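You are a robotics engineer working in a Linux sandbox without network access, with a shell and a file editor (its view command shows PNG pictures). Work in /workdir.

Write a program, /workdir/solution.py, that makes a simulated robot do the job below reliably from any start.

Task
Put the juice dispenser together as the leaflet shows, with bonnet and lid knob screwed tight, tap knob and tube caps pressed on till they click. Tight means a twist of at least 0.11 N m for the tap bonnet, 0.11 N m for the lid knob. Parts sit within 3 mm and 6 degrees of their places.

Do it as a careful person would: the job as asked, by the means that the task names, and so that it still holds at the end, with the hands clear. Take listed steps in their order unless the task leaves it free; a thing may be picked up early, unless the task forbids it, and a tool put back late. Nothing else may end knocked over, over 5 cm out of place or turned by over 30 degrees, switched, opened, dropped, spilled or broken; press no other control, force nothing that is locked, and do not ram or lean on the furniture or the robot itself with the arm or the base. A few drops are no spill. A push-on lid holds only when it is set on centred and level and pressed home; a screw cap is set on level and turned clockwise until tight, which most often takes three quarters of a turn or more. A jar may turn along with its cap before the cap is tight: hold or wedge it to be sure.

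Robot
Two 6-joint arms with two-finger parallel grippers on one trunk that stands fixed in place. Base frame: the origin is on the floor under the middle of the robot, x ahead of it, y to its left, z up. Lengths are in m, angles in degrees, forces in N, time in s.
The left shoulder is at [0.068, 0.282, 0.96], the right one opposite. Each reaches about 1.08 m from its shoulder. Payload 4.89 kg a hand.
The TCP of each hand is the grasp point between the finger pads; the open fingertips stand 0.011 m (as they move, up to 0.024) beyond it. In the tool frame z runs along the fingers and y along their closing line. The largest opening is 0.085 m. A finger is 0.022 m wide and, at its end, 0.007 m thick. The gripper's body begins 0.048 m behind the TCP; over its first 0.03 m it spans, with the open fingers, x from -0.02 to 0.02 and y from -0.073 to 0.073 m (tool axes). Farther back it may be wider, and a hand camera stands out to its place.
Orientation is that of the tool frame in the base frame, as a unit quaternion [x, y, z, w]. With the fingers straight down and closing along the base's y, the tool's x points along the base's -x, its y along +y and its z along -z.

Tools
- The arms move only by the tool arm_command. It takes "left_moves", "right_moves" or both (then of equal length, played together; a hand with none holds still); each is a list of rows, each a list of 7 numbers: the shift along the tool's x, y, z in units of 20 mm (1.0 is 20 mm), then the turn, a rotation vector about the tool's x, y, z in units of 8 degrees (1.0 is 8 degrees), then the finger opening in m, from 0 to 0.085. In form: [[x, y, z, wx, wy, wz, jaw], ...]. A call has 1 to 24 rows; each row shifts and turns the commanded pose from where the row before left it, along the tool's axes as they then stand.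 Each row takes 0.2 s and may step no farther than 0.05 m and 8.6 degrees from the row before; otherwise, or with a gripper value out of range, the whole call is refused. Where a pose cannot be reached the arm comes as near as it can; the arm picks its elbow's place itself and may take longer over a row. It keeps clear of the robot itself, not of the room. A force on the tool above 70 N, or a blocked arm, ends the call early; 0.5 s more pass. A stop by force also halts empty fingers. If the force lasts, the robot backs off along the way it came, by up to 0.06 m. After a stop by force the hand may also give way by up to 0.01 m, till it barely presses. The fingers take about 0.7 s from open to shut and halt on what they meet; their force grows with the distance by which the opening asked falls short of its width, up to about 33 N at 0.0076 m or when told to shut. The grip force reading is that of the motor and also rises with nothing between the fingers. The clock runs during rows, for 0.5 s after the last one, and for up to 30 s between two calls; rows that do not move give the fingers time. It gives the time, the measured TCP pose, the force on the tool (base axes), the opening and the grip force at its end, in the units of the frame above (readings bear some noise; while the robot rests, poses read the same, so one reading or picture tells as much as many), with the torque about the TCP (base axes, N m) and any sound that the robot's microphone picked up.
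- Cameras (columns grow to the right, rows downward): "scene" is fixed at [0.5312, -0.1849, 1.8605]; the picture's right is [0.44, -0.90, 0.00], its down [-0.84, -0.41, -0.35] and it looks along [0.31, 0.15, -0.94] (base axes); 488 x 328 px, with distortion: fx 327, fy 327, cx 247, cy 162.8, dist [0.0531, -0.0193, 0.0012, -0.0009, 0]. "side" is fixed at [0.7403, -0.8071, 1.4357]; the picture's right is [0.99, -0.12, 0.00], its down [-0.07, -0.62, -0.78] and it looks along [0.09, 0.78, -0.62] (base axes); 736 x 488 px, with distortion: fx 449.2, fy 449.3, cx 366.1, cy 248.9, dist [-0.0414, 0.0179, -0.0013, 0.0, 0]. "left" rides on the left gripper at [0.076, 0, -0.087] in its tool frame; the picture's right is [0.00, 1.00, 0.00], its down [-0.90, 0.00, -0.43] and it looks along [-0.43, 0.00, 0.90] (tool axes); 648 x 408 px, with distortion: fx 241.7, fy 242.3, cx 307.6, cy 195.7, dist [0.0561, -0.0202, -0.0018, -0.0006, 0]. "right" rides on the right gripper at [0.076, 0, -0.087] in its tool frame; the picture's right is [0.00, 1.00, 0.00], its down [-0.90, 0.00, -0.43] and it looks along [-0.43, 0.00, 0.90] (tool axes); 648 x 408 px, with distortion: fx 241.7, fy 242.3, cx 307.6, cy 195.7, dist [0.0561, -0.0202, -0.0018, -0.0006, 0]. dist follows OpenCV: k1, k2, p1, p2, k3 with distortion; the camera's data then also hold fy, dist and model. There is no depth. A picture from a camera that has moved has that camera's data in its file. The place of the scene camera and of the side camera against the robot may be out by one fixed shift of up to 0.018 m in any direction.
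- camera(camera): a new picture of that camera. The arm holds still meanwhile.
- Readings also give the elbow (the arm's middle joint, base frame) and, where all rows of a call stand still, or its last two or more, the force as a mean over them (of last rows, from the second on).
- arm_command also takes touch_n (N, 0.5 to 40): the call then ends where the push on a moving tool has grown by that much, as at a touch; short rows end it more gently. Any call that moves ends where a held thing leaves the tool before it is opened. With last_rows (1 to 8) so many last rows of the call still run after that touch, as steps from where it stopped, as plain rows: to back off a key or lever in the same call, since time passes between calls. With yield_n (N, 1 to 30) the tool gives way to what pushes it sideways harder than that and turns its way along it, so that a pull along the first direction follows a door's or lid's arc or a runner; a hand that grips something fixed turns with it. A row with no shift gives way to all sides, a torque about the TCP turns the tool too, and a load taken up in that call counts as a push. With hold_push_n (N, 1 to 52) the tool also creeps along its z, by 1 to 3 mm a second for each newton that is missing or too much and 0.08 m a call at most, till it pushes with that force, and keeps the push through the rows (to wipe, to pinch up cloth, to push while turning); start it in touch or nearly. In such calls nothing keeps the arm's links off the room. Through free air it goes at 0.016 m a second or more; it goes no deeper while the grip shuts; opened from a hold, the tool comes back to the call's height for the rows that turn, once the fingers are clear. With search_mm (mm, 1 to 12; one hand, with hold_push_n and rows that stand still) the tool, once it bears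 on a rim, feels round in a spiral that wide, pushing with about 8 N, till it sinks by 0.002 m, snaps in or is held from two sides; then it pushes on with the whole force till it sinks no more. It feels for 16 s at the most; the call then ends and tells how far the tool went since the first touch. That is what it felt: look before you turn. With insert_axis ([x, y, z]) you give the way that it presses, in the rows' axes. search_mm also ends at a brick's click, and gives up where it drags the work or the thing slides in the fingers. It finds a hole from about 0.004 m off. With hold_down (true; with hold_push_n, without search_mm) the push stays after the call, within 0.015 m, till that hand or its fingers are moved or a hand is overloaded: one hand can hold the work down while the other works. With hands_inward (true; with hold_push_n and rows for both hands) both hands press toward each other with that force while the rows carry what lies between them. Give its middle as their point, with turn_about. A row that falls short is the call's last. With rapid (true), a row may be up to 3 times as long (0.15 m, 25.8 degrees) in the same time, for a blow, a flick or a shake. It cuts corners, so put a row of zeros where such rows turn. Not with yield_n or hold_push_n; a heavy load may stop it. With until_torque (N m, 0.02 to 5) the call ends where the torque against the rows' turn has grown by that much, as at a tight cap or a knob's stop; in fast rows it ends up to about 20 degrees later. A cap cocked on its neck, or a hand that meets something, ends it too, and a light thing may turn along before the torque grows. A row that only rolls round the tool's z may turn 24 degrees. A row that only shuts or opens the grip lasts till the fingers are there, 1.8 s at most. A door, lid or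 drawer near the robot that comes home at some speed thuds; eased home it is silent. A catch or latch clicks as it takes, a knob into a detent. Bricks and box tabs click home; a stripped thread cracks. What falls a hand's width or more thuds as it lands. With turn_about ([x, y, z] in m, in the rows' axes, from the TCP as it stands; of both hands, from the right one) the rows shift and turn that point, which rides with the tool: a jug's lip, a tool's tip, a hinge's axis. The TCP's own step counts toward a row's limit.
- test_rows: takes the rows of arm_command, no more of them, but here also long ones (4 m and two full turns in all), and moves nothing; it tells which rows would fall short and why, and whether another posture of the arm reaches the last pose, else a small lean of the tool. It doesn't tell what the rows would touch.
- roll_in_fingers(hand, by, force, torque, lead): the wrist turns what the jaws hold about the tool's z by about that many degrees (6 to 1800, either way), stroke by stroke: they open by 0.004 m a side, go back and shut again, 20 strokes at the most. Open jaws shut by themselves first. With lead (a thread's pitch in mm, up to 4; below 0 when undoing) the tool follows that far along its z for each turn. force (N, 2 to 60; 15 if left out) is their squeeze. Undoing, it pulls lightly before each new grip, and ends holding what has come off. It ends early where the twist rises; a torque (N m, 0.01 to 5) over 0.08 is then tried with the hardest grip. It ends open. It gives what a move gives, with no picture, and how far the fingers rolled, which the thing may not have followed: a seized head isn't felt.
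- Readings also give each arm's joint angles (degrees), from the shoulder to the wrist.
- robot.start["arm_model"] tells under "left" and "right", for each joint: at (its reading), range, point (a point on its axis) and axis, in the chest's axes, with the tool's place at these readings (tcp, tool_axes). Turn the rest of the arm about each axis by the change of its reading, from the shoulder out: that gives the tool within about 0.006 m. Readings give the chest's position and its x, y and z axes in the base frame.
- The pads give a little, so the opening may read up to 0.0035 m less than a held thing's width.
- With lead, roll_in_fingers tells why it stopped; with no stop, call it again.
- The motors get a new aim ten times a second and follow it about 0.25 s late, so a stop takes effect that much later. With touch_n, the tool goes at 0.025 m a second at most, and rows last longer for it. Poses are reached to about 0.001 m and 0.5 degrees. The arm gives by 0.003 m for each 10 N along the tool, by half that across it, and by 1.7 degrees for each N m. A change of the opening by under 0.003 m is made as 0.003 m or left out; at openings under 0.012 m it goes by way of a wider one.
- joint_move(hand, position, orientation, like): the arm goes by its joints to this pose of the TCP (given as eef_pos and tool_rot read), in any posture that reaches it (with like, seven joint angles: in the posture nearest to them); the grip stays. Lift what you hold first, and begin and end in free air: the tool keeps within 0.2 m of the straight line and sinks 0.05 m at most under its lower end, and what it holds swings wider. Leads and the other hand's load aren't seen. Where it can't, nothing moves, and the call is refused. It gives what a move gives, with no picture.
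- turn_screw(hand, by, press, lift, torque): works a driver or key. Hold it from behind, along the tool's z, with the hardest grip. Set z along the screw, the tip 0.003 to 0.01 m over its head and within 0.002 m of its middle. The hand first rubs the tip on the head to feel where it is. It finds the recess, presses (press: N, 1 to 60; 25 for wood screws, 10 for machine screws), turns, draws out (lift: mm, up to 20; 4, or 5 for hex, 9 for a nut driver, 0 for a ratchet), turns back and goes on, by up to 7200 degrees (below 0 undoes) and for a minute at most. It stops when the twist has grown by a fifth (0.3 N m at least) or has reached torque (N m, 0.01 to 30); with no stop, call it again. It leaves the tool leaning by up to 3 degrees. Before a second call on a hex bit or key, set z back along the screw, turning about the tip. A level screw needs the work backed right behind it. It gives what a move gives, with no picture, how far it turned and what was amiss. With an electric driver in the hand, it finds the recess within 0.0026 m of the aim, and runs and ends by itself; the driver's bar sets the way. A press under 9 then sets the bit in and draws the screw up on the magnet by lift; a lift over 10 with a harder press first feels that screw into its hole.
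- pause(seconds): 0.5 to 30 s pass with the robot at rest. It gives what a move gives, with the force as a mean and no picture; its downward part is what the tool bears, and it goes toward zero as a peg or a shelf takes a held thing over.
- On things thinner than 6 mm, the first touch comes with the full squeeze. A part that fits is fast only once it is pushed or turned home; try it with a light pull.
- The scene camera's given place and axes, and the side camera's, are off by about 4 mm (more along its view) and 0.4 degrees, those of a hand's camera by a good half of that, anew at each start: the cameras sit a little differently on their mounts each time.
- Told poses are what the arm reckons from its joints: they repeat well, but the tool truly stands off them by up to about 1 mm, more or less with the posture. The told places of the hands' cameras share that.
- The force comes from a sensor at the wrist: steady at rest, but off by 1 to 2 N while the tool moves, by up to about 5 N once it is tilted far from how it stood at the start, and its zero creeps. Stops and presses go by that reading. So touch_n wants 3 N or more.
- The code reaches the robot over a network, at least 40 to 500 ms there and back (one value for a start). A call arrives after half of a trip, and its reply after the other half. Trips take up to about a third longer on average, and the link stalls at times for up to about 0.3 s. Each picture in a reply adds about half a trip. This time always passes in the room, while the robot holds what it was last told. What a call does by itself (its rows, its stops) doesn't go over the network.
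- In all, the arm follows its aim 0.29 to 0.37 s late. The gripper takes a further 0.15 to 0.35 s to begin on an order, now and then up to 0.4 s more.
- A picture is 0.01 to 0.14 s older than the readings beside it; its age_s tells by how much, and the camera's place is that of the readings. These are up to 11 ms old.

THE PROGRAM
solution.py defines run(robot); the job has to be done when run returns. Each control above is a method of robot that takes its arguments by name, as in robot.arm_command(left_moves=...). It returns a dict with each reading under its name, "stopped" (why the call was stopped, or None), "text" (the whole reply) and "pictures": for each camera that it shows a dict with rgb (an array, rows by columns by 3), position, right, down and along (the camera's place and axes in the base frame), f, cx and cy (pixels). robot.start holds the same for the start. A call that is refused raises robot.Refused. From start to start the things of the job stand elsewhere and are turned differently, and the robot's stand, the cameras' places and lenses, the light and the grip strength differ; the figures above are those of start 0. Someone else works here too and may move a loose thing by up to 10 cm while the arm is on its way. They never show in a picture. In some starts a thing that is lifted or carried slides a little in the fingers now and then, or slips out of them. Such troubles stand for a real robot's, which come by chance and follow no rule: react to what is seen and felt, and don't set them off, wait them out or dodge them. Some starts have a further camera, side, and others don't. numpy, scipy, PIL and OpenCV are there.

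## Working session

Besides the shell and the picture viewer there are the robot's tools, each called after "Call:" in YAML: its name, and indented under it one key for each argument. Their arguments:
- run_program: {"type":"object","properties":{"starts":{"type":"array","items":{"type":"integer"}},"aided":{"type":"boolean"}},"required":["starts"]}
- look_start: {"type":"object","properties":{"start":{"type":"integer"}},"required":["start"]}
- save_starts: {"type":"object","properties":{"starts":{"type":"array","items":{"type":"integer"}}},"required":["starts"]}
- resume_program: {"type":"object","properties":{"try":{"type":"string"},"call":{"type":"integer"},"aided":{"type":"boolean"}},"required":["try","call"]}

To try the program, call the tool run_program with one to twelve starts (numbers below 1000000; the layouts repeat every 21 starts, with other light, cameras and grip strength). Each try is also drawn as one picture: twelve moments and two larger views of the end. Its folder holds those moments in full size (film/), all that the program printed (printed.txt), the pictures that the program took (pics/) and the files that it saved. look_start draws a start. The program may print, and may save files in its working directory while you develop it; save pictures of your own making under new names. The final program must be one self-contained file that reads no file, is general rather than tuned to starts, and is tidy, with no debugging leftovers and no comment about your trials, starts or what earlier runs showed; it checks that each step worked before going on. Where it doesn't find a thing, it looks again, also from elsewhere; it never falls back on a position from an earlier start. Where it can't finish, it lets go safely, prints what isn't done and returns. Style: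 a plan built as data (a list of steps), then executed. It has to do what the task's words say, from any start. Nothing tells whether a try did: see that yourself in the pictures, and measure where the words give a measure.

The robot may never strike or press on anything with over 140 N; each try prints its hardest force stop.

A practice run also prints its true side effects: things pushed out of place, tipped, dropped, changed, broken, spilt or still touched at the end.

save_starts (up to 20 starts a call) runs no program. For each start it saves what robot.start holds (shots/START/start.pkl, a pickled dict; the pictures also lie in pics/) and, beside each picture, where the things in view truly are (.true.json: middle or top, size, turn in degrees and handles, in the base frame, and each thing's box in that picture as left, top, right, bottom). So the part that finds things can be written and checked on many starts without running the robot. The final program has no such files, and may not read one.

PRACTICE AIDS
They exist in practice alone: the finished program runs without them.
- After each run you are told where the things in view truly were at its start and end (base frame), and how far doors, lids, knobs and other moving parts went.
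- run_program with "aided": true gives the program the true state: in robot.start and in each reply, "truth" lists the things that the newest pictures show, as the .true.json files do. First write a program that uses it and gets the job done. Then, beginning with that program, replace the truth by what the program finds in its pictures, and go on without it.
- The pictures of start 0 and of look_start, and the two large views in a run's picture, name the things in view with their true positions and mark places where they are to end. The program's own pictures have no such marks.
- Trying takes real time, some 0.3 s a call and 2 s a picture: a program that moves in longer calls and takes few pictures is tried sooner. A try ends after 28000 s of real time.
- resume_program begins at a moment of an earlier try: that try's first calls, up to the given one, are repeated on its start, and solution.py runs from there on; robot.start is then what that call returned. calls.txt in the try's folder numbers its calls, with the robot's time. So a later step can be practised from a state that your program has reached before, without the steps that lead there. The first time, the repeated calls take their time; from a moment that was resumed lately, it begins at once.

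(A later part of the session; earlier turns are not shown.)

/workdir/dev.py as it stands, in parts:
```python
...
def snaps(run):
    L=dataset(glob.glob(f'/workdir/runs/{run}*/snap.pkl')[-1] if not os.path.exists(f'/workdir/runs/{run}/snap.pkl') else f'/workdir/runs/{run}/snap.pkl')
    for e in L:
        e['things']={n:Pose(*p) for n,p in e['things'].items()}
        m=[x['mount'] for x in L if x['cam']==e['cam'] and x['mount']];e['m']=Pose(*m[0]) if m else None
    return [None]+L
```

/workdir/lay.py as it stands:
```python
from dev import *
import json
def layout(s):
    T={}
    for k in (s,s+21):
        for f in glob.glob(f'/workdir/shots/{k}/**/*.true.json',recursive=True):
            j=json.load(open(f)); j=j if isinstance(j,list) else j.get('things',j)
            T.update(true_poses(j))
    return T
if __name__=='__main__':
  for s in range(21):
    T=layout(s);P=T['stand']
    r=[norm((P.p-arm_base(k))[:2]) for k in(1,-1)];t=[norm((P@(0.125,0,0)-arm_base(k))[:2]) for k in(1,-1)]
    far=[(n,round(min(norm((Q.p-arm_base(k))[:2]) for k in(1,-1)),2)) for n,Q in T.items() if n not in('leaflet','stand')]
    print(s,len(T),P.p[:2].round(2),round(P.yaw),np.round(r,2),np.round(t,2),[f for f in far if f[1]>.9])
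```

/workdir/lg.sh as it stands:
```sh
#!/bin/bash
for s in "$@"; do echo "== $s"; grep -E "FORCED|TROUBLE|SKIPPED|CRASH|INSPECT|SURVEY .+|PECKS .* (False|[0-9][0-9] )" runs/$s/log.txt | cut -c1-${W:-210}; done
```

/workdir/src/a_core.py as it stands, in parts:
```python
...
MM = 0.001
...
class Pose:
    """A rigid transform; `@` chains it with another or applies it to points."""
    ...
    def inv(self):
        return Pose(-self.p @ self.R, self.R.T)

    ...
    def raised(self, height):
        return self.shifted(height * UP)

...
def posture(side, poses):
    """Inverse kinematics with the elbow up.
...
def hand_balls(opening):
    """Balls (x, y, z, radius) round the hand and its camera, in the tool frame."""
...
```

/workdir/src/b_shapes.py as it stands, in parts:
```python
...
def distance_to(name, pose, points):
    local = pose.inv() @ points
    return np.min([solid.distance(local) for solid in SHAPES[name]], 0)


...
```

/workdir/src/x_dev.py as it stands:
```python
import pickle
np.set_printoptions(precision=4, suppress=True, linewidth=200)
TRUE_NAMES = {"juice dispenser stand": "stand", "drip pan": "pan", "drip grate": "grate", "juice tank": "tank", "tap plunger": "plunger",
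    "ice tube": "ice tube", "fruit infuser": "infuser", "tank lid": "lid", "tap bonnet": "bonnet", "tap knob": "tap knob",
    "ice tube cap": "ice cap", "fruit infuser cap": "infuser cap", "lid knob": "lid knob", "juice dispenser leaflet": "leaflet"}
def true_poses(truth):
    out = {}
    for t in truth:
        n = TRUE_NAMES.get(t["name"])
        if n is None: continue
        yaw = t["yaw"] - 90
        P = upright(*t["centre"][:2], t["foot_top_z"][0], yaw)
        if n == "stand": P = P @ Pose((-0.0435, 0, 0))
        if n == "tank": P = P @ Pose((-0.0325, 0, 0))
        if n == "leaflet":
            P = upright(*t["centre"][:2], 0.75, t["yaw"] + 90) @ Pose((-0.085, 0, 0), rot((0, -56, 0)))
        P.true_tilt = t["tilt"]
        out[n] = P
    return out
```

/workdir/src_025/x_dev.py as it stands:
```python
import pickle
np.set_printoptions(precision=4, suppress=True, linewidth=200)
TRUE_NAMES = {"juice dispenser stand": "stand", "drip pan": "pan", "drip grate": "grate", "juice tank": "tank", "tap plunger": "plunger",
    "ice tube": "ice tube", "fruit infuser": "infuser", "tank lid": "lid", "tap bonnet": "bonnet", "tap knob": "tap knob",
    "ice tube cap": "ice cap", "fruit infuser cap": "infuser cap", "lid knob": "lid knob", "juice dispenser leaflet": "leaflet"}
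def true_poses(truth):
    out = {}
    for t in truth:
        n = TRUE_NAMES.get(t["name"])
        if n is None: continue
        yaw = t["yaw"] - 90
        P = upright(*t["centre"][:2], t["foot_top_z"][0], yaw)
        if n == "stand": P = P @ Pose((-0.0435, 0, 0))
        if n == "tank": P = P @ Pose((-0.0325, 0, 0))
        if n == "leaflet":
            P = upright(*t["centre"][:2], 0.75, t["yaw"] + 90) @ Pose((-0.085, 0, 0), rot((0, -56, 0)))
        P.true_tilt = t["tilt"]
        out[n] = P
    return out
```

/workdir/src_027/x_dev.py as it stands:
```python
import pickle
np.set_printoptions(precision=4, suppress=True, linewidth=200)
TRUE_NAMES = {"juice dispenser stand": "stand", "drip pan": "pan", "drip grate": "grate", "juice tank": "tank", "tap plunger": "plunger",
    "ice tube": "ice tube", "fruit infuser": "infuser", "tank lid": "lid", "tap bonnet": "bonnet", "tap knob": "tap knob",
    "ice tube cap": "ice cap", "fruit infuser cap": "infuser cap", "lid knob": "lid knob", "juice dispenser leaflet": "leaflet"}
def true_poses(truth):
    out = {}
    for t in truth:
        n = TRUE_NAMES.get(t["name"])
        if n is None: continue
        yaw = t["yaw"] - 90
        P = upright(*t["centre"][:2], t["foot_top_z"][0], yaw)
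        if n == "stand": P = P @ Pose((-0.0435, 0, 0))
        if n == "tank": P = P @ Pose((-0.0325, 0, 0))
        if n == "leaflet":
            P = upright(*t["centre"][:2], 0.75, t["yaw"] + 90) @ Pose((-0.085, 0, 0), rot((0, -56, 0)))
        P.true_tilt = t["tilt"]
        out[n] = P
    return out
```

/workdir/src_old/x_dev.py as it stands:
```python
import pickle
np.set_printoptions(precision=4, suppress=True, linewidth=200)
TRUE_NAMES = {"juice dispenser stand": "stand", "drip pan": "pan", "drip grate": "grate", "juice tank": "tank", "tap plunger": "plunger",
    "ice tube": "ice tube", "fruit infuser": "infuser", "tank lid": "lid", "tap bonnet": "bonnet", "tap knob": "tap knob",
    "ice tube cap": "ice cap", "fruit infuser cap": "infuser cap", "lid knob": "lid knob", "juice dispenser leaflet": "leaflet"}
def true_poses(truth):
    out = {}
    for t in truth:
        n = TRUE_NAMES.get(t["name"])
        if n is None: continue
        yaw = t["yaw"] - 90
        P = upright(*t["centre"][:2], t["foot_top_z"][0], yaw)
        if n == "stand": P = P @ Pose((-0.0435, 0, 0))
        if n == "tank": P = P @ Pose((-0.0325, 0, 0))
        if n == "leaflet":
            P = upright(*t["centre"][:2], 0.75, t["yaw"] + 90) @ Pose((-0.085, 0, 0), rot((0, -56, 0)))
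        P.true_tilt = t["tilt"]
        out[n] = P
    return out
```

```bash
cd /workdir && ls runs | tail -20; ./lg.sh 029_start109 029_start111 029_start116
```

```text
027_start103
027_start104
027_start105
027_start106
027_start95
027_start96
027_start97
027_start98
027_start99
028_start107
028_start108
028_start117
029_start109
029_start110
029_start111
029_start112
029_start113
029_start114
029_start115
029_start116
== 029_start109
[125 p28 264] TROUBLE in send the pan slipped out of the fingers support 0.72 ([0.932, -0.45, 0.75], 0)
[183 p45 402]   INSPECT pan at [ 0.932 -0.45   0.739]: m0.80 e229 err [ 0.1 -0.1 -0.1] yaw 0.0 tilt 0.0/0
[234 p49 489]   PECKS pan False 10 6.1! 6.1! 6.2! 6.0! 6.3! 6.2! 6.4! 5.7! 5.9! 6.5!
[269 p50 528]   PECKS pan False 10 5.6! 6.0! 6.0! 6.4! 5.2! 6.1! 6.2! 5.7! 6.5! 6.1!
[304 p51 566]   PECKS pan False 10 5.6! 6.3! 6.0! 5.8! 5.9! 5.7! 5.8! 5.5! 6.4! 5.6!
[339 p52 605]   PECKS pan False 10 5.5! 5.9! 6.2! 5.6! 5.9! 5.9! 6.4! 6.0! 6.1! 6.1!
[339 p52 605] TROUBLE in place the pan does not enter its seat support 0.75 ([0.84, 0.157, 0.801], 1)
[403 p69 768]   INSPECT pan at [ 0.932 -0.45   0.739]: m0.81 e253 err [-0.2 -0.8 -0.1] yaw -0.4 tilt 0.0/0
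[453 p73 849]   PECKS pan False 10 8.0! 8.3! 8.3! 8.4! 8.5! 8.5! 8.4! 8.2! 8.1! 8.6!
[488 p74 887]   PECKS pan False 10 8.2! 8.4! 8.4! 8.5! 8.1! 8.4! 8.6! 8.5! 8.3! 8.2!
[523 p75 925]   PECKS pan False 10 7.7! 8.6! 7.8! 8.2! 8.0! 8.1! 8.4! 7.6! 8.0! 8.6!
[558 p76 963]   PECKS pan False 10 8.2! 8.7! 8.5! 8.3! 8.1! 9.0! 7.1! 8.5! 8.7! 7.8!
[558 p76 963] TROUBLE in place the pan does not enter its seat support 0.69 ([0.84, 0.156, 0.799], 2)
[622 p93 1125]   INSPECT pan at [ 0.932 -0.45   0.739]: m0.81 e264 err [ 0.3  0.  -0.1] yaw -0.6 tilt 0.0/0
[672 p97 1207]   PECKS pan False 10 7.6! 7.5! 7.5! 7.5! 7.2! 7.3! 8.3! 7.4! 7.5! 7.9!
[707 p98 1252]   PECKS pan False 10 2.6! 2.4! 2.6! 2.7! 2.8! 2.8! 2.7! 2.4! 2.7! 2.6!
[742 p99 1298]   PECKS pan False 10 2.6! 3.0! 2.4! 2.5! 2.9! 2.5! 3.0! 3.1! 2.2! 2.6!
[777 p100 1342]   PECKS pan False 10 2.6! 3.1! 3.2! 3.0! 2.6! 3.9! 3.7! 3.6! 5.2! 5.2!
[777 p100 1342] TROUBLE in place the pan does not enter its seat support 0.72 ([0.838, 0.156, 0.793], 4)
[777 p100 1342] SKIPPED place the pan {'name': 'drip pan', 'centre': [0.838, 0.156, 0.793], 'size': [0.1, 0.056, 0.02], 'yaw': 91.0, 'tilt': 4, 'foot_top_z': [0.779, 0.807]}
[782 p100 1362] TROUBLE in send the pan slipped out of the fingers support 0.72 ([0.966, 0.331, 0.807], 0)
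[1034 p136 1840] FORCED tap knob 6 12
[1035 p136 1846] TROUBLE in send the tap knob slipped out of the fingers support 0.73 ([0.915, 0.252, 0.753], 98)
[1095 p153 1999]   INSPECT tap knob at [0.917 0.264 0.754]: m0.76 e109 err [ 0.3 -0.8  0.7] tilt 98.0/98
[1095 p153 1999] SURVEY tap knob err [ 0.3 -0.8  0.7] tilt 98.0/98
[1133 p160 2122]   INSPECT tap knob at [ 0.671 -0.023  0.749]: m0.78 e109 err [ 0.3 -0.8 -0.5] tilt 78.0/78
[1172 p167 2247]   INSPECT tap knob at [ 0.683 -0.022  0.74 ]: m0.73 e96 err [-0.2  0.1 -0.1] tilt 0.0/0
[1241 p174 2382]   PECKS tap knob False 10 1.5! 1.4 1.5! 1.3! 1.5! 1.3! 1.2 1.4! 1.3! 1.4
[1321 p187 2521] FORCED infuser 5 16
[1322 p187 2526] TROUBLE in send the infuser slipped out of the fingers support 0.82 ([0.689, 0.298, 0.756], 90)
[1382 p204 2684]   INSPECT infuser at [0.632 0.296 0.757]: m0.74 e132 err [-0.6  0.1 -0.2] tilt 90.0/90
[1382 p204 2684] SURVEY infuser err [-0.6  0.1 -0.2] tilt 90.0/90
[1392 p205 2716] TROUBLE in send the infuser slipped out of the fingers support 0.87 ([0.688, 0.301, 0.756], 90)
[1450 p222 2869]   INSPECT infuser at [0.632 0.302 0.757]: m0.73 e129 err [-0.1  0.2 -0.2] tilt 90.0/90
[1450 p222 2869] SURVEY infuser err [-0.1  0.2 -0.2] tilt 90.0/90
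[1452 p222 2881] TROUBLE in take the right arm finds no free way support 0.87 ([0.688, 0.303, 0.756], 90)
[1508 p239 3031]   INSPECT infuser at [0.744 0.305 0.765]: m0.77 e138 err [-0.   0.2 -0.2] tilt 90.0/90
[1508 p239 3031] SURVEY infuser err [-0.   0.2 -0.2] tilt 90.0/90
[1510 p239 3043] TROUBLE in take the right arm finds no free way support 0.87 ([0.688, 0.303, 0.756], 90)
[1510 p239 3043] SKIPPED place the infuser {'name': 'fruit infuser', 'centre': [0.688, 0.303, 0.756], 'size': [0.032, 0.032, 0.112], 'yaw': -89.0, 'tilt': 90, 'foot_top_z': [0.736, 0.776]}
== 029_start111
[174 p40 314] FORCED plunger 4 8
[175 p40 319] TROUBLE in send the plunger slipped out of the fingers support 0.71 ([0.859, 0.038, 0.75], 90)
[234 p57 457]   INSPECT lid at [ 0.675 -0.113  0.783]: m0.36 e29 err [-40.6 503.7  29.1] tilt 8.9/0
[252 p61 526]   INSPECT lid at [ 0.704 -0.577  0.74 ]: m0.68 e204 err [-0.3 -0.3 -0.1] tilt 0.0/0
[270 p65 602]   INSPECT plunger at [0.875 0.062 0.749]: m0.67 e110 err [ 0.3 -0.3 -0.1] tilt 90.0/90
[270 p65 602] SURVEY plunger err [ 0.3 -0.3 -0.1] tilt 90.0/90
[270 p65 602] TROUBLE in set_aside no hand can get at the plunger support 0.71 ([0.859, 0.038, 0.75], 90)
[327 p82 741]   INSPECT plunger at [0.874 0.062 0.749]: m0.67 e108 err [-0.  -0.2 -0.1] tilt 90.0/90
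[327 p82 741] SURVEY plunger err [-0.  -0.2 -0.1] tilt 90.0/90
[327 p82 741] TROUBLE in set_aside no hand can get at the plunger support 0.71 ([0.859, 0.038, 0.75], 90)
[384 p99 882]   INSPECT lid at [ 0.68  -0.112  0.784]: m0.37 e35 err [-40.5 484.9  22.1] tilt 15.8/0
[401 p103 951]   INSPECT lid at [ 0.705 -0.577  0.74 ]: m0.65 e188 err [-0.4 -0.3 -0.1] tilt 0.0/0
[419 p107 1028]   INSPECT plunger at [0.875 0.062 0.748]: m0.70 e118 err [ 0.2 -0.5 -0.1] tilt 90.0/90
[419 p107 1028] SURVEY plunger err [ 0.2 -0.5 -0.1] tilt 90.0/90
[419 p107 1028] TROUBLE in set_aside no hand can get at the plunger support 0.71 ([0.859, 0.038, 0.75], 90)
[419 p107 1028] SKIPPED place the plunger {'name': 'tap plunger', 'centre': [0.859, 0.038, 0.75], 'size': [0.02, 0.02, 0.058], 'yaw': 148.0, 'tilt': 90, 'foot_top_z': [0.737, 0.763]}
[477 p124 1171]   INSPECT lid at [ 0.665 -0.115  0.77 ]: m0.39 e46 err [-41.9 473.   22.7] tilt 15.6/0
[495 p128 1242]   INSPECT lid at [ 0.705 -0.577  0.74 ]: m0.66 e190 err [-0.2 -0.4 -0.1] tilt 0.0/0
[507 p131 1271] FORCED ice tube 1 17
[508 p131 1276] TROUBLE in send the ice tube slipped out of the fingers support 0.79 ([1.025, -0.05, 0.76], 90)
[565 p148 1420]   INSPECT ice tube at [1.038 0.006 0.758]: m0.59 e86 err [-2.1  0.8 -0.2] tilt 90.0/90
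[565 p148 1420] SURVEY ice tube err [-2.1  0.8 -0.2] tilt 90.0/90
[579 p151 1458] TROUBLE in send the ice tube slipped out of the fingers support 0.72 ([1.03, -0.084, 0.76], 90)
[637 p168 1601]   INSPECT lid at [ 0.671 -0.109  0.778]: m0.36 e30 err [-38.6 506.8  27.9] tilt 18.4/0
[655 p172 1672]   INSPECT lid at [ 0.705 -0.577  0.74 ]: m0.66 e194 err [-0.1 -0.3 -0.1] tilt 0.0/0
[674 p176 1757]   INSPECT ice tube at [ 1.052 -0.031  0.759]: m0.76 e171 err [-0.3 -0.2 -0.2] tilt 90.0/90
[674 p176 1757] SURVEY ice tube err [-0.3 -0.2 -0.2] tilt 90.0/90
[699 p180 1834] TROUBLE in inspect the left arm finds no free way support 0.72 ([0.639, -0.286, 0.76], 90)
[699 p180 1834] TROUBLE in clear_hands the left arm finds no free way support 0.72 ([0.639, -0.286, 0.76], 90)
[699 p180 1834] SKIPPED place the ice tube {'name': 'ice tube', 'centre': [0.639, -0.286, 0.76], 'size': [0.04, 0.04, 0.112], 'yaw': 87.0, 'tilt': 90, 'foot_top_z': [0.732, 0.788]}
[699 p180 1834] TROUBLE in clear_hands the left arm finds no free way support 0.72 ([0.803, 0.429, 0.796], 0)
[699 p180 1834] TROUBLE in clear_hands the left arm finds no free way support 0.72 ([0.803, 0.429, 0.796], 0)
[699 p180 1834] TROUBLE in clear_hands the left arm finds no free way support 0.72 ([0.803, 0.429, 0.796], 0)
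[699 p180 1834] TROUBLE in clear_hands the left arm finds no free way support 0.72 ([0.803, 0.429, 0.796], 0)
[699 p180 1834] SKIPPED place the infuser {'name': 'fruit infuser', 'centre': [0.803, 0.429, 0.796], 'size': [0.032, 0.032, 0.112], 'yaw': -144.0, 'tilt': 0, 'foot_top_z': [0.74, 0.852]}
[699 p180 1834] TROUBLE in clear_hands the left arm finds no free way support 0.72 ([0.705, -0.577, 0.759], 0)
[699 p180 1834] TROUBLE in clear_hands the left arm finds no free way support 0.72 ([0.705, -0.577, 0.759], 0)
[699 p180 1834] TROUBLE in clear_hands the left arm finds no free way support 0.72 ([0.705, -0.577, 0.759], 0)
[699 p180 1834] TROUBLE in clear_hands the left arm finds no free way support 0.72 ([0.705, -0.577, 0.759], 0)
[699 p180 1834] SKIPPED place the lid {'name': 'tank lid', 'centre': [0.705, -0.577, 0.759], 'size': [0.154, 0.154, 0.038], 'yaw': -117.0, 'tilt': 0, 'foot_top_z': [0.74, 0.778]}
[699 p180 1834] TROUBLE in clear_hands the left arm finds no free way support 0.72 []
[699 p180 1834] TROUBLE in clear_hands the left arm finds no free way support 0.72 []
[699 p180 1834] TROUBLE in clear_hands the left arm finds no free way support 0.72 []
== 029_start116
[73 p18 144] TROUBLE in spot the stand is not where it was support 0.21 ([0.713, 0.003, 0.803], 0)
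[126 p34 234] FORCED pan 6 12
[127 p34 239] TROUBLE in send the pan slipped out of the fingers support 0.87 ([0.684, -0.232, 0.75], 0)
[186 p51 383]   INSPECT pan at [ 0.685 -0.232  0.739]: m0.83 e254 err [ 0.3  0.2 -0.1] yaw 0.6 tilt 0.0/0
[270 p69 534] FORCED plunger 5 14
[271 p69 539] TROUBLE in send the plunger slipped out of the fingers support 0.74 ([0.848, 0.17, 0.75], 90)
[331 p86 683]   INSPECT plunger at [0.823 0.184 0.756]: m0.66 e104 err [-0.1 -0.1 -0.1] tilt 90.0/90
[331 p86 683] SURVEY plunger err [-0.1 -0.1 -0.1] tilt 90.0/90
[331 p86 683] TROUBLE in set_aside no hand can get at the plunger support 0.74 ([0.848, 0.17, 0.75], 90)
[389 p103 828]   INSPECT plunger at [0.824 0.185 0.75 ]: m0.69 e114 err [-0.3  0.  -0.1] tilt 90.0/90
[389 p103 828] SURVEY plunger err [-0.3  0.  -0.1] tilt 90.0/90
[389 p103 828] TROUBLE in set_aside no hand can get at the plunger support 0.74 ([0.848, 0.17, 0.75], 90)
[446 p120 973]   INSPECT plunger at [0.824 0.184 0.75 ]: m0.67 e107 err [-0.2 -0.1 -0.1] tilt 90.0/90
[446 p120 973] SURVEY plunger err [-0.2 -0.1 -0.1] tilt 90.0/90
[446 p120 973] TROUBLE in set_aside no hand can get at the plunger support 0.74 ([0.848, 0.17, 0.75], 90)
[446 p120 973] SKIPPED place the plunger {'name': 'tap plunger', 'centre': [0.848, 0.17, 0.75], 'size': [0.02, 0.02, 0.058], 'yaw': 62.0, 'tilt': 90, 'foot_top_z': [0.736, 0.764]}
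[592 p153 1244] FORCED infuser cap 2 19
[593 p153 1249] TROUBLE in send the infuser cap slipped out of the fingers support 0.71 ([0.699, 0.219, 0.748], 180)
[654 p170 1404]   INSPECT infuser cap at [0.7   0.219 0.755]: m0.84 e164 err [-0.3  0.1 -0.8] tilt 180.0/180
[654 p170 1404] SURVEY infuser cap err [-0.3  0.1 -0.8] tilt 180.0/180
[689 p177 1507]   INSPECT infuser cap at [0.662 0.194 0.759]: m0.72 e93 err [ 0.5  0.  -0.8] tilt 90.0/90
[725 p184 1619]   INSPECT infuser cap at [0.655 0.195 0.74 ]: m0.84 e104 err [0.3 0.4 0.2] tilt 0.0/0
```

```bash
cd /workdir && awk '/^\[18[0-9] /,/^\[782 /' runs/029_start109/log.txt | grep -v "standing\|lying" | cut -c1-170 | head -70; ls runs/029_start109
```

```text
[183 p45 402]   INSPECT pan at [ 0.932 -0.45   0.739]: m0.80 e229 err [ 0.1 -0.1 -0.1] yaw 0.0 tilt 0.0/0
[183 p45 402] SURVEY 
[183 p45 402]   site [0. 0. 0.] []
[183 p45 402] DONE position the stand 
[189 p46 426]     spot pan 0.84 moved 0.5 err [ 0.3 -0.5 -0.1] yaw 0.1 tilt 0.0/0
[195 p47 434]     load pan 0.84 slide 1.6 turn 0.6 err [-0.1 -0.5 -0.6] yaw 0.4 tilt 0.5/0
[196 p48 434]     watch 13 ['stand 0.91', 'grate 0.92']
[196 p48 434]   picked pan right lean -10 cost 12 goal [0.84  0.156 0.752] 0
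[201 p49 451]     load pan 0.89 slide -0.0 turn 0.2 err [-0.  -0.1 -0.4] yaw 0.1 tilt 0.4/0
[201 p49 451]     spot stand 0.77 moved 0.2 err [ 0.8 -0.6  0. ] yaw 0.3 tilt 0.0/0
[234 p49 489]   PECKS pan False 10 6.1! 6.1! 6.2! 6.0! 6.3! 6.2! 6.4! 5.7! 5.9! 6.5!
[236 p50 490]     load pan 0.88 slide 0.0 turn 0.1 err [ 0.3 -0.9 -0.5] yaw 0.1 tilt 0.4/1
[236 p50 490]     spot stand 0.74 moved 0.2 err [ 0.8 -0.5  0. ] yaw 0.2 tilt 0.0/0
[269 p50 528]   PECKS pan False 10 5.6! 6.0! 6.0! 6.4! 5.2! 6.1! 6.2! 5.7! 6.5! 6.1!
[271 p51 529]     load pan 0.89 slide -0.0 turn 0.1 err [ 1.  -0.7 -0.8] yaw 0.2 tilt 0.4/1
[271 p51 529]     spot stand 0.68 moved 0.1 err [ 0.7 -0.5  0. ] yaw 0.2 tilt 0.0/0
[304 p51 566]   PECKS pan False 10 5.6! 6.3! 6.0! 5.8! 5.9! 5.7! 5.8! 5.5! 6.4! 5.6!
[306 p52 568]     load pan 0.89 slide 0.0 turn 0.1 err [ 0.3  0.1 -0.6] yaw 0.1 tilt 0.4/1
[306 p52 568]     spot stand 0.75 moved 0.4 err [ 0.8 -0.2  0. ] yaw 0.1 tilt 0.0/0
[339 p52 605]   PECKS pan False 10 5.5! 5.9! 6.2! 5.6! 5.9! 5.9! 6.4! 6.0! 6.1! 6.1!
[339 p52 605] TROUBLE in place the pan does not enter its seat support 0.75 ([0.84, 0.157, 0.801], 1)
[349 p53 636]     watch UNKNOWN 14 ['pan 0.88', 'stand 0.92']
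[403 p69 768]   INSPECT pan at [ 0.932 -0.45   0.739]: m0.81 e253 err [-0.2 -0.8 -0.1] yaw -0.4 tilt 0.0/0
[403 p69 768] SURVEY 
[403 p69 768]   site [0. 0. 0.] []
[403 p69 768] DONE position the stand 
[408 p70 787]     spot pan 0.82 moved 0.6 err [ 0.1 -1.2 -0.1] yaw -0.3 tilt 0.0/0
[414 p71 795]     load pan 0.80 slide 0.0 turn 1.4 err [-0.3 -0.7 -0.8] yaw 0.0 tilt 1.0/0
[415 p72 795]     watch 13 ['stand 0.92', 'grate 0.93']
[415 p72 795]   picked pan right lean -10 cost 15 goal [0.84  0.155 0.752] 0
[420 p73 812]     load pan 0.84 slide -0.0 turn 0.2 err [ 0.1 -0.1 -0.5] yaw 0.0 tilt 0.8/0
[420 p73 812]     spot stand 0.74 moved 0.1 err [ 0.7 -0.7 -0. ] yaw 0.2 tilt 0.0/0
[453 p73 849]   PECKS pan False 10 8.0! 8.3! 8.3! 8.4! 8.5! 8.5! 8.4! 8.2! 8.1! 8.6!
[455 p74 851]     load pan 0.84 slide -0.0 turn 0.1 err [ 0.2 -0.5 -1.2] yaw 0.1 tilt 0.5/1
[455 p74 851]     spot stand 0.71 moved 0.2 err [ 0.8 -0.6 -0. ] yaw 0.2 tilt 0.0/0
[488 p74 887]   PECKS pan False 10 8.2! 8.4! 8.4! 8.5! 8.1! 8.4! 8.6! 8.5! 8.3! 8.2!
[490 p75 888]     load pan 0.89 slide 0.0 turn 0.3 err [ 0.3 -0.3 -0.7] yaw -0.1 tilt 0.7/1
[490 p75 888]     spot stand 0.68 moved 0.2 err [ 0.7 -0.4 -0. ] yaw 0.2 tilt 0.0/0
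[523 p75 925]   PECKS pan False 10 7.7! 8.6! 7.8! 8.2! 8.0! 8.1! 8.4! 7.6! 8.0! 8.6!
[525 p76 926]     load pan 0.84 slide -0.0 turn 0.4 err [ 0.5 -0.3 -0.8] yaw -0.0 tilt 0.5/1
[525 p76 926]     spot stand 0.69 moved 0.3 err [ 0.7 -0.7 -0. ] yaw 0.2 tilt 0.0/0
[558 p76 963]   PECKS pan False 10 8.2! 8.7! 8.5! 8.3! 8.1! 9.0! 7.1! 8.5! 8.7! 7.8!
[558 p76 963] TROUBLE in place the pan does not enter its seat support 0.69 ([0.84, 0.156, 0.799], 2)
[568 p77 994]     watch UNKNOWN 14 ['pan 0.88', 'stand 0.92']
[622 p93 1125]   INSPECT pan at [ 0.932 -0.45   0.739]: m0.81 e264 err [ 0.3  0.  -0.1] yaw -0.6 tilt 0.0/0
[622 p93 1125] SURVEY 
[622 p93 1125]   site [0. 0. 0.] []
[622 p93 1125] DONE position the stand 
[627 p94 1144]     spot pan 0.84 moved 0.2 err [ 0.3 -0.2 -0.1] yaw -0.6 tilt 0.0/0
[633 p95 1153]     load pan 0.84 slide 0.1 turn 1.0 err [ 0.1 -0.8 -0.9] yaw 0.5 tilt 1.0/0
[634 p96 1153]     watch 13 ['grate 0.88', 'stand 0.91']
[634 p96 1153]   picked pan right lean -10 cost 19 goal [0.84  0.156 0.752] 0
[639 p97 1169]     load pan 0.87 slide -0.0 turn 0.2 err [ 0.7 -0.5 -0.6] yaw 0.1 tilt 0.6/0
[639 p97 1169]     spot stand 0.75 moved 0.5 err [ 1.  -0.5 -0. ] yaw 0.2 tilt 0.0/0
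[672 p97 1207]   PECKS pan False 10 7.6! 7.5! 7.5! 7.5! 7.2! 7.3! 8.3! 7.4! 7.5! 7.9!
[674 p98 1208]     load pan 0.88 slide 5.2 turn 0.2 err [ 0.8 -0.3 -0.9] yaw 0.3 tilt 0.3/1
[674 p98 1208]     spot stand 0.80 moved 0.1 err [ 0.9 -0.6 -0. ] yaw 0.2 tilt 0.0/0
[707 p98 1252]   PECKS pan False 10 2.6! 2.4! 2.6! 2.7! 2.8! 2.8! 2.7! 2.4! 2.7! 2.6!
[709 p99 1253]     load pan 0.87 slide -0.0 turn 0.4 err [ 0.5  0.  -0.4] yaw 0.1 tilt 0.3/1
[709 p99 1253]     spot stand 0.73 moved 0.3 err [ 0.9 -0.3 -0. ] yaw 0.2 tilt 0.0/0
[742 p99 1298]   PECKS pan False 10 2.6! 3.0! 2.4! 2.5! 2.9! 2.5! 3.0! 3.1! 2.2! 2.6!
[744 p100 1299]     load pan 0.86 slide -0.1 turn 0.2 err [ 0.3 -0.7 -0.9] yaw -0.2 tilt 0.4/0
[744 p100 1299]     spot stand 0.72 moved 0.4 err [ 0.6 -0.1 -0. ] yaw 0.1 tilt 0.0/0
[777 p100 1342]   PECKS pan False 10 2.6! 3.1! 3.2! 3.0! 2.6! 3.9! 3.7! 3.6! 5.2! 5.2!
[777 p100 1342] TROUBLE in place the pan does not enter its seat support 0.72 ([0.838, 0.156, 0.793], 4)
[777 p100 1342] SKIPPED place the pan {'name': 'drip pan', 'centre': [0.838, 0.156, 0.793], 'size': [0.1, 0.056, 0.02], 'yaw': 91.0, 'tilt': 4, 'foot_top_z': [0.779, 0.80
[782 p100 1362]     STOP stopped in row 5 (right hand): the held thing left the tool; the commanded pose 
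calls.txt
film
film.png
log.txt
pics
printed.txt
snap.pkl
solution.py
```

```bash
cd /workdir && cat show.py crop.py; cat mock.py
```

```text
# show.py run pic:name[:after] ...  overlay of the believed outline
from dev import *
it=[]
for a in sys.argv[1:]:
    if ':' not in a: L=snaps(a);continue
    k,n,*r=a.split(':');e=L[int(k)];v=view(e,e['m']);T=L[int(k)+1]['things'] if r==['a'] else true_poses(e['truth']) if r==['t'] else e['things']
    if n=='': it.append((v,np.array([[120,0],[528,408.]]),a));continue
    P=T[n];o=seen_outline(n,P,v,{m:p for m,p in e['things'].items() if m!=n})
    if len(o)<2: o=whole_outline(n,P,v.pose.p)
    it.append((v,v.project(P@o[:,:3]),a))
overlay(it,'v/a.png',cols=min(4,len(it)),size=380,pad=25)
# crop.py run name k k k ... [run name k ...] : crops round the true centre
from dev import *
it=[];a=sys.argv[1:]
while a:
    x=a.pop(0)
    if not x.isdigit(): L=snaps(x);n=a.pop(0);continue
    e=L[int(x)];v=view(e,e['m']);t=[t for t in e['truth'] if TRUE_NAMES.get(t['name'])==n][0]
    r=extent(n)*float(os.environ.get('R',.6));pts=np.array(t['centre'])+r*np.array([v.pose.R[:,0],-v.pose.R[:,0],v.pose.R[:,1],-v.pose.R[:,1]])
    it.append((v,v.project(pts),'%s %s t%s'%(x,t['centre'],t['tilt'])))
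overlay(it,'v/a.png',cols=min(4,len(it)),size=380,pad=2)
from lay import *
import multiprocessing as mp, traceback
TB=pickle.load(open('v/tables.pkl','rb'))
class Refused(Exception): pass
class Bot:
    Refused=Refused
    def __init__(s,k): s.start=pickle.load(open(f'shots/{k}/start.pkl','rb'))
def send(s,rows,**o):
    for r in rows:
        assert norm(np.array(r[:3]))*.02<=.05 and norm(np.array(r[3:]))*8<=8.6,r
        s.aim=s.aim@Pose(0.02*np.array(r[:3]),rot(8*np.array(r[3:])))
        if posture(s.side,[s.aim])[0][0]<-0.001: OUT.append('SHORT')
        TIME[0]+=max(.2,norm(np.array(r[:3]))*.8*('touch_n' in o))
    assert len(rows)<=24;TIME[0]+=.8
    s.pose=s.aim;s.stopped='t' if 'until_torque' in o else None;s.torque=np.array([0,0,1.0*('hold_push_n' in o)])
    if rows[0]==(0,0,0.1,0,0,0): s.clicked=True
    if s.load: s.room.things[s.load]=s.pose@s.in_hand
    s.width=s.jaw or (CUR[0]*MM if s is CUR[1] else 0)
    return s.stopped
def feel(s,goal,force,step=.005):
    s.follow(between(s.aim,goal.raised(.006) if step==.0015 else goal,step,8),touch_n=1);return force==4 and not s.load and not s.jaw
Arm.send=send;Arm.feel=feel;Arm.look=Arm.picture=lambda s:None
Eyes.spot=Eyes.locate=Eyes.watch=lambda *a:0
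Eyes.spot_load=lambda *a:(0,0)
def check_seat(s,a,n,screwed=False): s.room.things[n]=s.planner.seat(n);s.seated(n);return s.room.things[n].p
Eyes.check_seat=check_seat
def inspect(s,n,g): OUT.append('v%d'%len(s.close_views(n)));return Find(g,1,1)
Eyes.inspect=inspect
CUR=[0,None];OUT=[];TIME=[0]
t0=Job.take;s0=Job.screw;p0=Job.pick;si=Planner.site;pr=Planner.pressing
def take(s,a,n,g): CUR[:]=g.grip.width,a;return t0(s,a,n,g)
def screw(s,st): k=s.planner.stroke(st.part);CUR[:]=GRIPS[st.part][0].width,k[0];OUT.append('scr%d'%k[2]);return s0(s,st)
def pick(s,n,c): OUT.append('%s%s:%s%.0f/%d%s'%('' if c.goal.p[2]>.745 and c.goal.tilt<1 else '*',n[:1]+n[-3:],c.arm.name[0].upper(),c.cost,c.put.lean,'[%.0f>%.0f]'%(s.room.things[n].tilt,c.goal.tilt) if s.room.things[n].tilt>1 else ''));return p0(s,n,c)
def site(s,st): w,m=si(s,st);OUT.append('site%s%s'%((w[-1].p-w[0].p)[:2].round(2),m)) if len(w)>1 or m else 0;return w,m
Job.take=take;Job.screw=screw;Job.pick=pick;Planner.site=site
if os.environ.get('WHY'):
    for nm in('holds','stroke','pressing'):
        def w(s,*a,f=getattr(Planner,nm),nm=nm):
            r=f(s,*a)
            if not r: OUT.append('no-%s(%s@%s)'%(nm,a[0],s.room.things['stand'].p[:2].round(2)))
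            return r
        setattr(Planner,nm,w)
def setup(k):
    job=Job(Bot(k%21));T=layout(k%21);tb=Pose(*TB[k%21])
    T.setdefault('leaflet',Pose(*pickle.load(open('v/leaflets.pkl','rb'))[k%21]))
    job.room.table=tb;job.room.things=T;job.room.known=True
    rng=np.random.default_rng(k)
    if k>=21:
        G=upright(*tb.p)@upright(*rng.uniform(-.03,.03,2),0,rng.uniform(-5,5))@upright(*tb.p).inv();job.room.table=G@tb
        for n in T: T[n]=G@T[n]
    for n in BIG_PARTS+SMALL_PARTS:
        if n not in T: T[n]=T['stand'];T[n]=next(chain.from_iterable(job.planner.free_places(n,[Pose()])))
        for _ in range(20*(k>=21)):
            P=T[n].shifted((*rng.uniform(-.06,.06,2),0)).turned(rng.uniform(-1,1)*(25 if n=='stand' else 180));b=balls_round(n,P)
            if job.room.clearance(b,('table',n)).min()>.025 and job.room.holds(b[:,:3],.02): T[n]=P;break
    return job,rng
def tumble(job,n,rng):
    R=job.room
    for _ in range(50*(len(rests(n))>1)):
        at=R.things[n].p+rng.uniform(0,1)*(R.things['stand'].p-R.things[n].p)+(*rng.normal(0,.04,2),0)
        P=upright(*at,rng.uniform(0,360))@rests(n)[rng.integers(1,len(rests(n)))];b=balls_round(n,P)
        if R.clearance(b,('table',n)).min()>.0 and R.holds(b[:,:3],.01): R.things[n]=P;break
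def one(k):
    del OUT[:];TIME[0]=0;t=time.time();job,rng=setup(k)
    try:
        while job.todo:
            st=job.todo[0]
            if st.action=='place' and rng.random()<float(os.environ.get('TUMBLE',0)): tumble(job,st.part,rng)
            try: job.planner.centring(st.part) if st.action=='centre' else job.do(st,0)
            except Trouble as e:
                P=job.room.things[st.part]
                OUT.append('\n   FAIL %s: %s (reach %s tilt %.0f gap %.0f)'%(st,e,[round(norm((P.p-arm_base(s))[:2]),2).item() for s in (1,-1)],P.tilt,job.room.clearance(balls_round(st.part,P),('table',st.part)).min()/MM))
                if st.action!='place': break
                for a in job.arms: a.load=None;a.aim=a.pose=a.home
                check_seat(job.eyes,0,st.part)
            job.todo.pop(0)
        job.clear_hands()
    except Exception: OUT.append(traceback.format_exc())
    return '%d %.0fs/%.0f '%(k,time.time()-t,TIME[0])+' '.join(o for o in OUT if not os.environ.get('BRIEF') or o[0] in '\nTS*v' or o[:4]=='site')
if __name__=='__main__':
  cv2.setNumThreads(1)
  with mp.Pool(2) as p:
    for o in p.imap(one,eval(sys.argv[1])): print(o,flush=True)
```

```bash
cd /workdir && cat dev.py lay.py; OMP_NUM_THREADS=1 python3 show.py 029_start109 49:pan 49:stand 49: 73: ; grep -n "pan" runs/029_start114/log.txt | grep -v "watch\|standing" | cut -c1-170 | head -40
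```

```text
import glob,pickle,time,sys,os
from PIL import Image, ImageDraw
for f in sorted(glob.glob('/workdir/src/[a-w]_*.py'))+['/workdir/src/x_dev.py']:
    exec(compile(open(f).read(),f,'exec'))
def dataset(path):
    log=pickle.load(open(path,'rb'))
    for e in log: e['pic']['rgb']=cv2.imdecode(e['pic']['rgb'],1)
    return log
DATA=sorted(glob.glob('/workdir/runs/*/data.pkl'))
def overlay(items,out,cols=6,size=264,gamma=.75,pad=8):
    """items: (view, pixels, label)"""
    M=Image.new('RGB',(cols*size,size*((len(items)+cols-1)//cols)))
    for k,(v,uv,label) in enumerate(items):
        lo=np.maximum(uv.min(0),0);hi=np.minimum(uv.max(0),v.rgb.shape[1::-1]);c=(lo+hi)/2;r=(hi-lo).max()/2+pad
        s=size/2/r;A=np.array([[-s,0,size/2+s*c[0]],[0,-s,size/2+s*c[1]]])
        im=cv2.warpAffine((255*(np.clip(v.rgb,0,255)/255)**gamma).astype(np.uint8),A,(size,size),flags=cv2.INTER_CUBIC)
        for u in uv@A[:,:2].T+A[:,2]: cv2.circle(im,(int(u[0]*8),int(u[1]*8)),5,(255,0,255),-1,cv2.LINE_AA,3)
        cv2.putText(im,label,(3,12),0,.4,(0,0,255));M.paste(Image.fromarray(im),((k%cols)*size,(k//cols)*size))
    M.save(out)

def mnt(m): return Pose(m[:3]*MM,rot(m[3:]))
def view(e,m=None):
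    return View(e['pic'],e['tool'] and Pose(*e['tool']),e['width'],Pose() if m is None else m if isinstance(m,Pose) else mnt(m))
def snaps(run):
    L=dataset(glob.glob(f'/workdir/runs/{run}*/snap.pkl')[-1] if not os.path.exists(f'/workdir/runs/{run}/snap.pkl') else f'/workdir/runs/{run}/snap.pkl')
    for e in L:
        e['things']={n:Pose(*p) for n,p in e['things'].items()}
        m=[x['mount'] for x in L if x['cam']==e['cam'] and x['mount']];e['m']=Pose(*m[0]) if m else None
    return [None]+L
from dev import *
import json
def layout(s):
    T={}
    for k in (s,s+21):
        for f in glob.glob(f'/workdir/shots/{k}/**/*.true.json',recursive=True):
            j=json.load(open(f)); j=j if isinstance(j,list) else j.get('things',j)
            T.update(true_poses(j))
    return T
if __name__=='__main__':
  for s in range(21):
    T=layout(s);P=T['stand']
    r=[norm((P.p-arm_base(k))[:2]) for k in(1,-1)];t=[norm((P@(0.125,0,0)-arm_base(k))[:2]) for k in(1,-1)]
    far=[(n,round(min(norm((Q.p-arm_base(k))[:2]) for k in(1,-1)),2)) for n,Q in T.items() if n not in('leaflet','stand')]
    print(s,len(T),P.p[:2].round(2),round(P.yaw),np.round(r,2),np.round(t,2),[f for f in far if f[1]>.9])
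3:[40 p13 61]   site [-0.07 -0.05  0.  ] ['lid', 'pan', 'grate']
8:[63 p17 126]     spot pan 0.92 moved 0.4 err [ 0.1 -0.6 -0.1] yaw -0.0 tilt 0.0/0
9:[69 p18 135]     load pan 0.85 slide 0.1 turn 0.7 err [ 0.2 -0.2 -0.5] yaw 0.0 tilt 0.7/0
11:[70 p19 135]   picked pan right lean 0 cost 0 goal [ 0.665 -0.377  0.74 ] 0
35:[177 p44 376]     spot pan 0.90 moved 0.7 err [ 0.3 -0.3 -0.1] yaw 0.1 tilt 0.0/0
36:[183 p45 385]     load pan 0.86 slide -0.0 turn 0.5 err [ 0.1  0.1 -1. ] yaw 0.4 tilt 0.3/0
38:[184 p46 385]   picked pan right lean 0 cost 5 goal [ 0.675 -0.085  0.752] 0
39:[188 p47 394]     load pan 0.92 slide -0.0 turn 0.3 err [-0.1 -0.2 -0.2] yaw 0.3 tilt 0.2/0
41:[224 p47 442]   PECKS pan False 13 0.6 5.1! 0.5 0.6 4.3! 0.8 5.3! 0.6 5.1! 5.0! 3.5! 4.5! 3.9!
42:[226 p48 443]     load pan 0.79 slide -0.1 turn 3.2 err [-0.6 -0.7  1.1] yaw -0.8 tilt 2.9/3
44:[259 p48 484]   PECKS pan False 10 6.6! 7.1! 7.0! 7.0! 6.8! 3.8! 4.7! 4.8! 2.8! 2.8!
45:[261 p49 485]     load pan 0.79 slide 0.2 turn 0.9 err [-1.  -0.2  1.3] yaw -1.1 tilt 1.3/2
47:[294 p49 525]   PECKS pan False 10 7.0! 6.9! 6.8! 6.8! 6.7! 6.7! 6.8! 6.7! 6.9! 7.0!
48:[296 p50 526]     load pan 0.81 slide 0.0 turn 0.5 err [-0.6 -0.3  1.3] yaw -1.1 tilt 0.5/2
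50:[329 p50 569]   PECKS pan False 10 3.3! 4.7! 4.9! 1.9! 2.0! 3.3! 2.8! 4.4! 2.1! 4.0!
51:[329 p50 569] TROUBLE in place the pan does not enter its seat support 0.79 ([0.674, -0.084, 0.8], 2)
61:[397 p68 728]     spot pan 0.89 moved 0.5 err [-0.2 -0.6 -0.1] yaw -0.2 tilt 0.0/0
62:[403 p69 737]     load pan 0.86 slide 0.1 turn 0.3 err [ 0.2  0.3 -0.1] yaw 0.1 tilt 0.2/0
64:[404 p70 737]   picked pan right lean 0 cost 5 goal [ 0.676 -0.086  0.752] 0
65:[408 p71 746]     load pan 0.90 slide -0.1 turn 0.1 err [-0.4 -0.4 -0.8] yaw -0.6 tilt 0.5/1
67:[413 p71 755]   PECKS pan True 1 0.2 2.6!
69:[417 p72 760]     spot pan 0.87 moved 0.7 err [ 0.1 -0.7 -0. ] yaw -0.6 tilt 0.3/0
70:[417 p72 760]     seat pan True [ 0.4 -0.1  0.1] tilt 0.3 proud 0.3
71:[417 p72 760] DONE place the pan true off [ 0.6  0.6 -0. ] yaw 1 tilt 0
78:[432 p76 785]     spot pan 0.85 moved 0.2 err [ 0.1 -0.9 -0.1] yaw -0.4 tilt 0.0/0
458:[1597 p309 3772] END pan true off [ 0.6  0.6 -0. ] yaw 1 tilt 0
```

View /workdir/v/a.png

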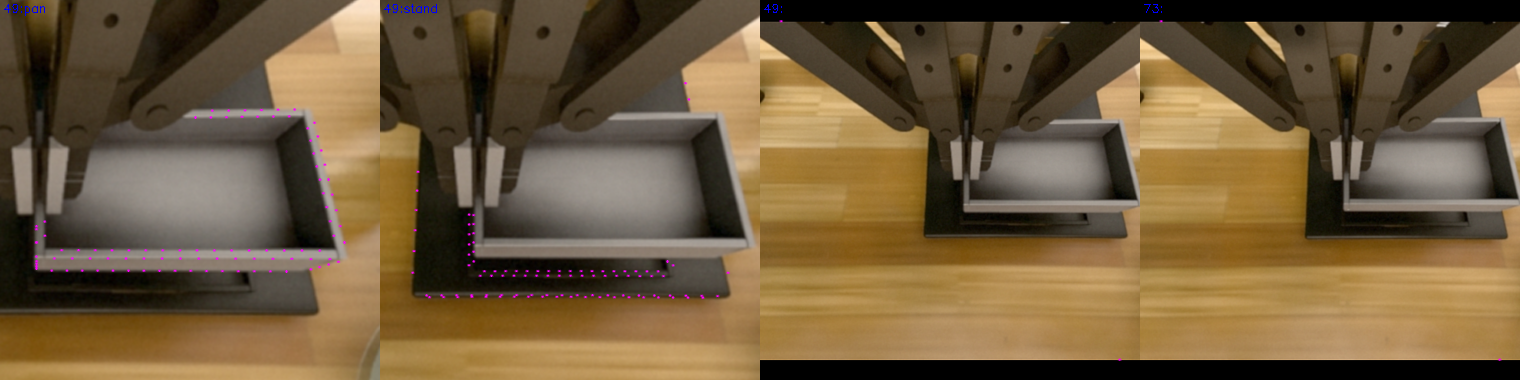

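```bash
cd /workdir && cat > t20.py <<'E'
from dev import *
L=snaps('029_start109')
for k in (49,73,97):
    e=L[k];T=L[k+1]['things'];tool=Pose(*e['tool']);st=T['stand']
    tool=tool.raised(-(0.040-0.0085))
    print('tool in stand',(st.inv()@tool).p/MM,(st.inv()@tool).R[:,2],(st.inv()@tool).R[:,0])
    hb=hand_balls(0.0027);b=np.vstack([np.c_[tool@hb[:,:3],hb[:,3]],posture(-1,[tool])[3][0]])
    for n,P in T.items():
        if n=='pan':continue
        g=distance_to(n,P,b[:,:3])-b[:,3]
        if g.min()<.03: print(n,[(j,round(g[j]/MM,1)) for j in np.argsort(g)[:4]], len(hb))
E
OMP_NUM_THREADS=1 python3 t20.py; sed -n 200,212p runs/029_start109/calls.txt | cut -c1-300
```

```text
tool in stand [126.4447 -48.6515  52.4   ] [ 0.1695  0.     -0.9855] [ 0.9855 -0.0064  0.1695]
stand [(np.int64(44), np.float64(7.8)), (np.int64(1), np.float64(10.5)), (np.int64(0), np.float64(12.2)), (np.int64(40), np.float64(12.9))] 53
tool in stand [124.6825 -49.0786  53.1   ] [ 0.1773  0.0001 -0.9842] [ 0.9841 -0.0056  0.1773]
stand [(np.int64(44), np.float64(6.0)), (np.int64(40), np.float64(10.7)), (np.int64(1), np.float64(11.2)), (np.int64(0), np.float64(12.6))] 53
tool in stand [125.0687 -48.8538  52.9   ] [ 0.1734 -0.0018 -0.9849] [ 0.9848 -0.0046  0.1734]
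stand [(np.int64(44), np.float64(6.4)), (np.int64(1), np.float64(11.0)), (np.int64(40), np.float64(11.3)), (np.int64(0), np.float64(12.5))] 53
200 450.7 s pause
201 451.0 s camera
202 452.2 s arm_command
203 454.4 s arm_command
204 455.5 s arm_command
205 456.6 s arm_command
206 457.6 s arm_command
207 458.6 s arm_command
208 459.8 s arm_command
209 460.9 s arm_command
210 461.9 s arm_command
211 463.1 s arm_command
212 464.1 s arm_command
```

```bash
cd /workdir && ls runs/029_start109/film runs/029_start109/pics | head -40; grep -h "picked pan\|picked grate" runs/02[5-9]_*/log.txt | awk '{print $5,$6,$8,$10}' | sort | uniq -c | sort -k2,2 -k4,4n
```

```text
runs/029_start109/film:
00_0s.png
01_132s.png
02_302s.png
03_729s.png
04_1047s.png
05_1456s.png
06_2030s.png
07_2281s.png
08_2521s.png
09_2868s.png
10_3137s.png
11_3468s.png

runs/029_start109/pics:
000_left.json
000_left.png
000_right.json
000_right.png
000_scene.json
000_scene.png
000_side.json
000_side.png
003_scene.json
003_scene.png
006_left.json
006_left.png
010_left.json
010_left.png
014_left.json
014_left.png
017_left.json
017_left.png
021_left.json
021_left.png
025_left.json
025_left.png
030_right.json
030_right.png
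034_right.json
      1 grate left -10 10
      1 grate left 0 0
      1 grate right 0 1
      1 grate right 0 6
      4 grate left 0 5
      6 grate right 0 0
     24 grate right 0 5
      1 grate right 10 8
      1 pan right -60 41
      1 pan right -40 48
      1 pan right -10 11
      1 pan right -10 12
      1 pan right -10 15
      1 pan right -10 19
      1 pan left 0 6
      1 pan left 0 7
      1 pan right 0 6
      1 pan right 0 7
      2 pan right 0 4
      3 pan left 0 0
      4 pan right 0 1
      5 pan left 0 5
      9 pan right 0 0
     25 pan right 0 5
      1 pan right 20 15
      1 pan right 30 18
      1 pan right 40 45
```

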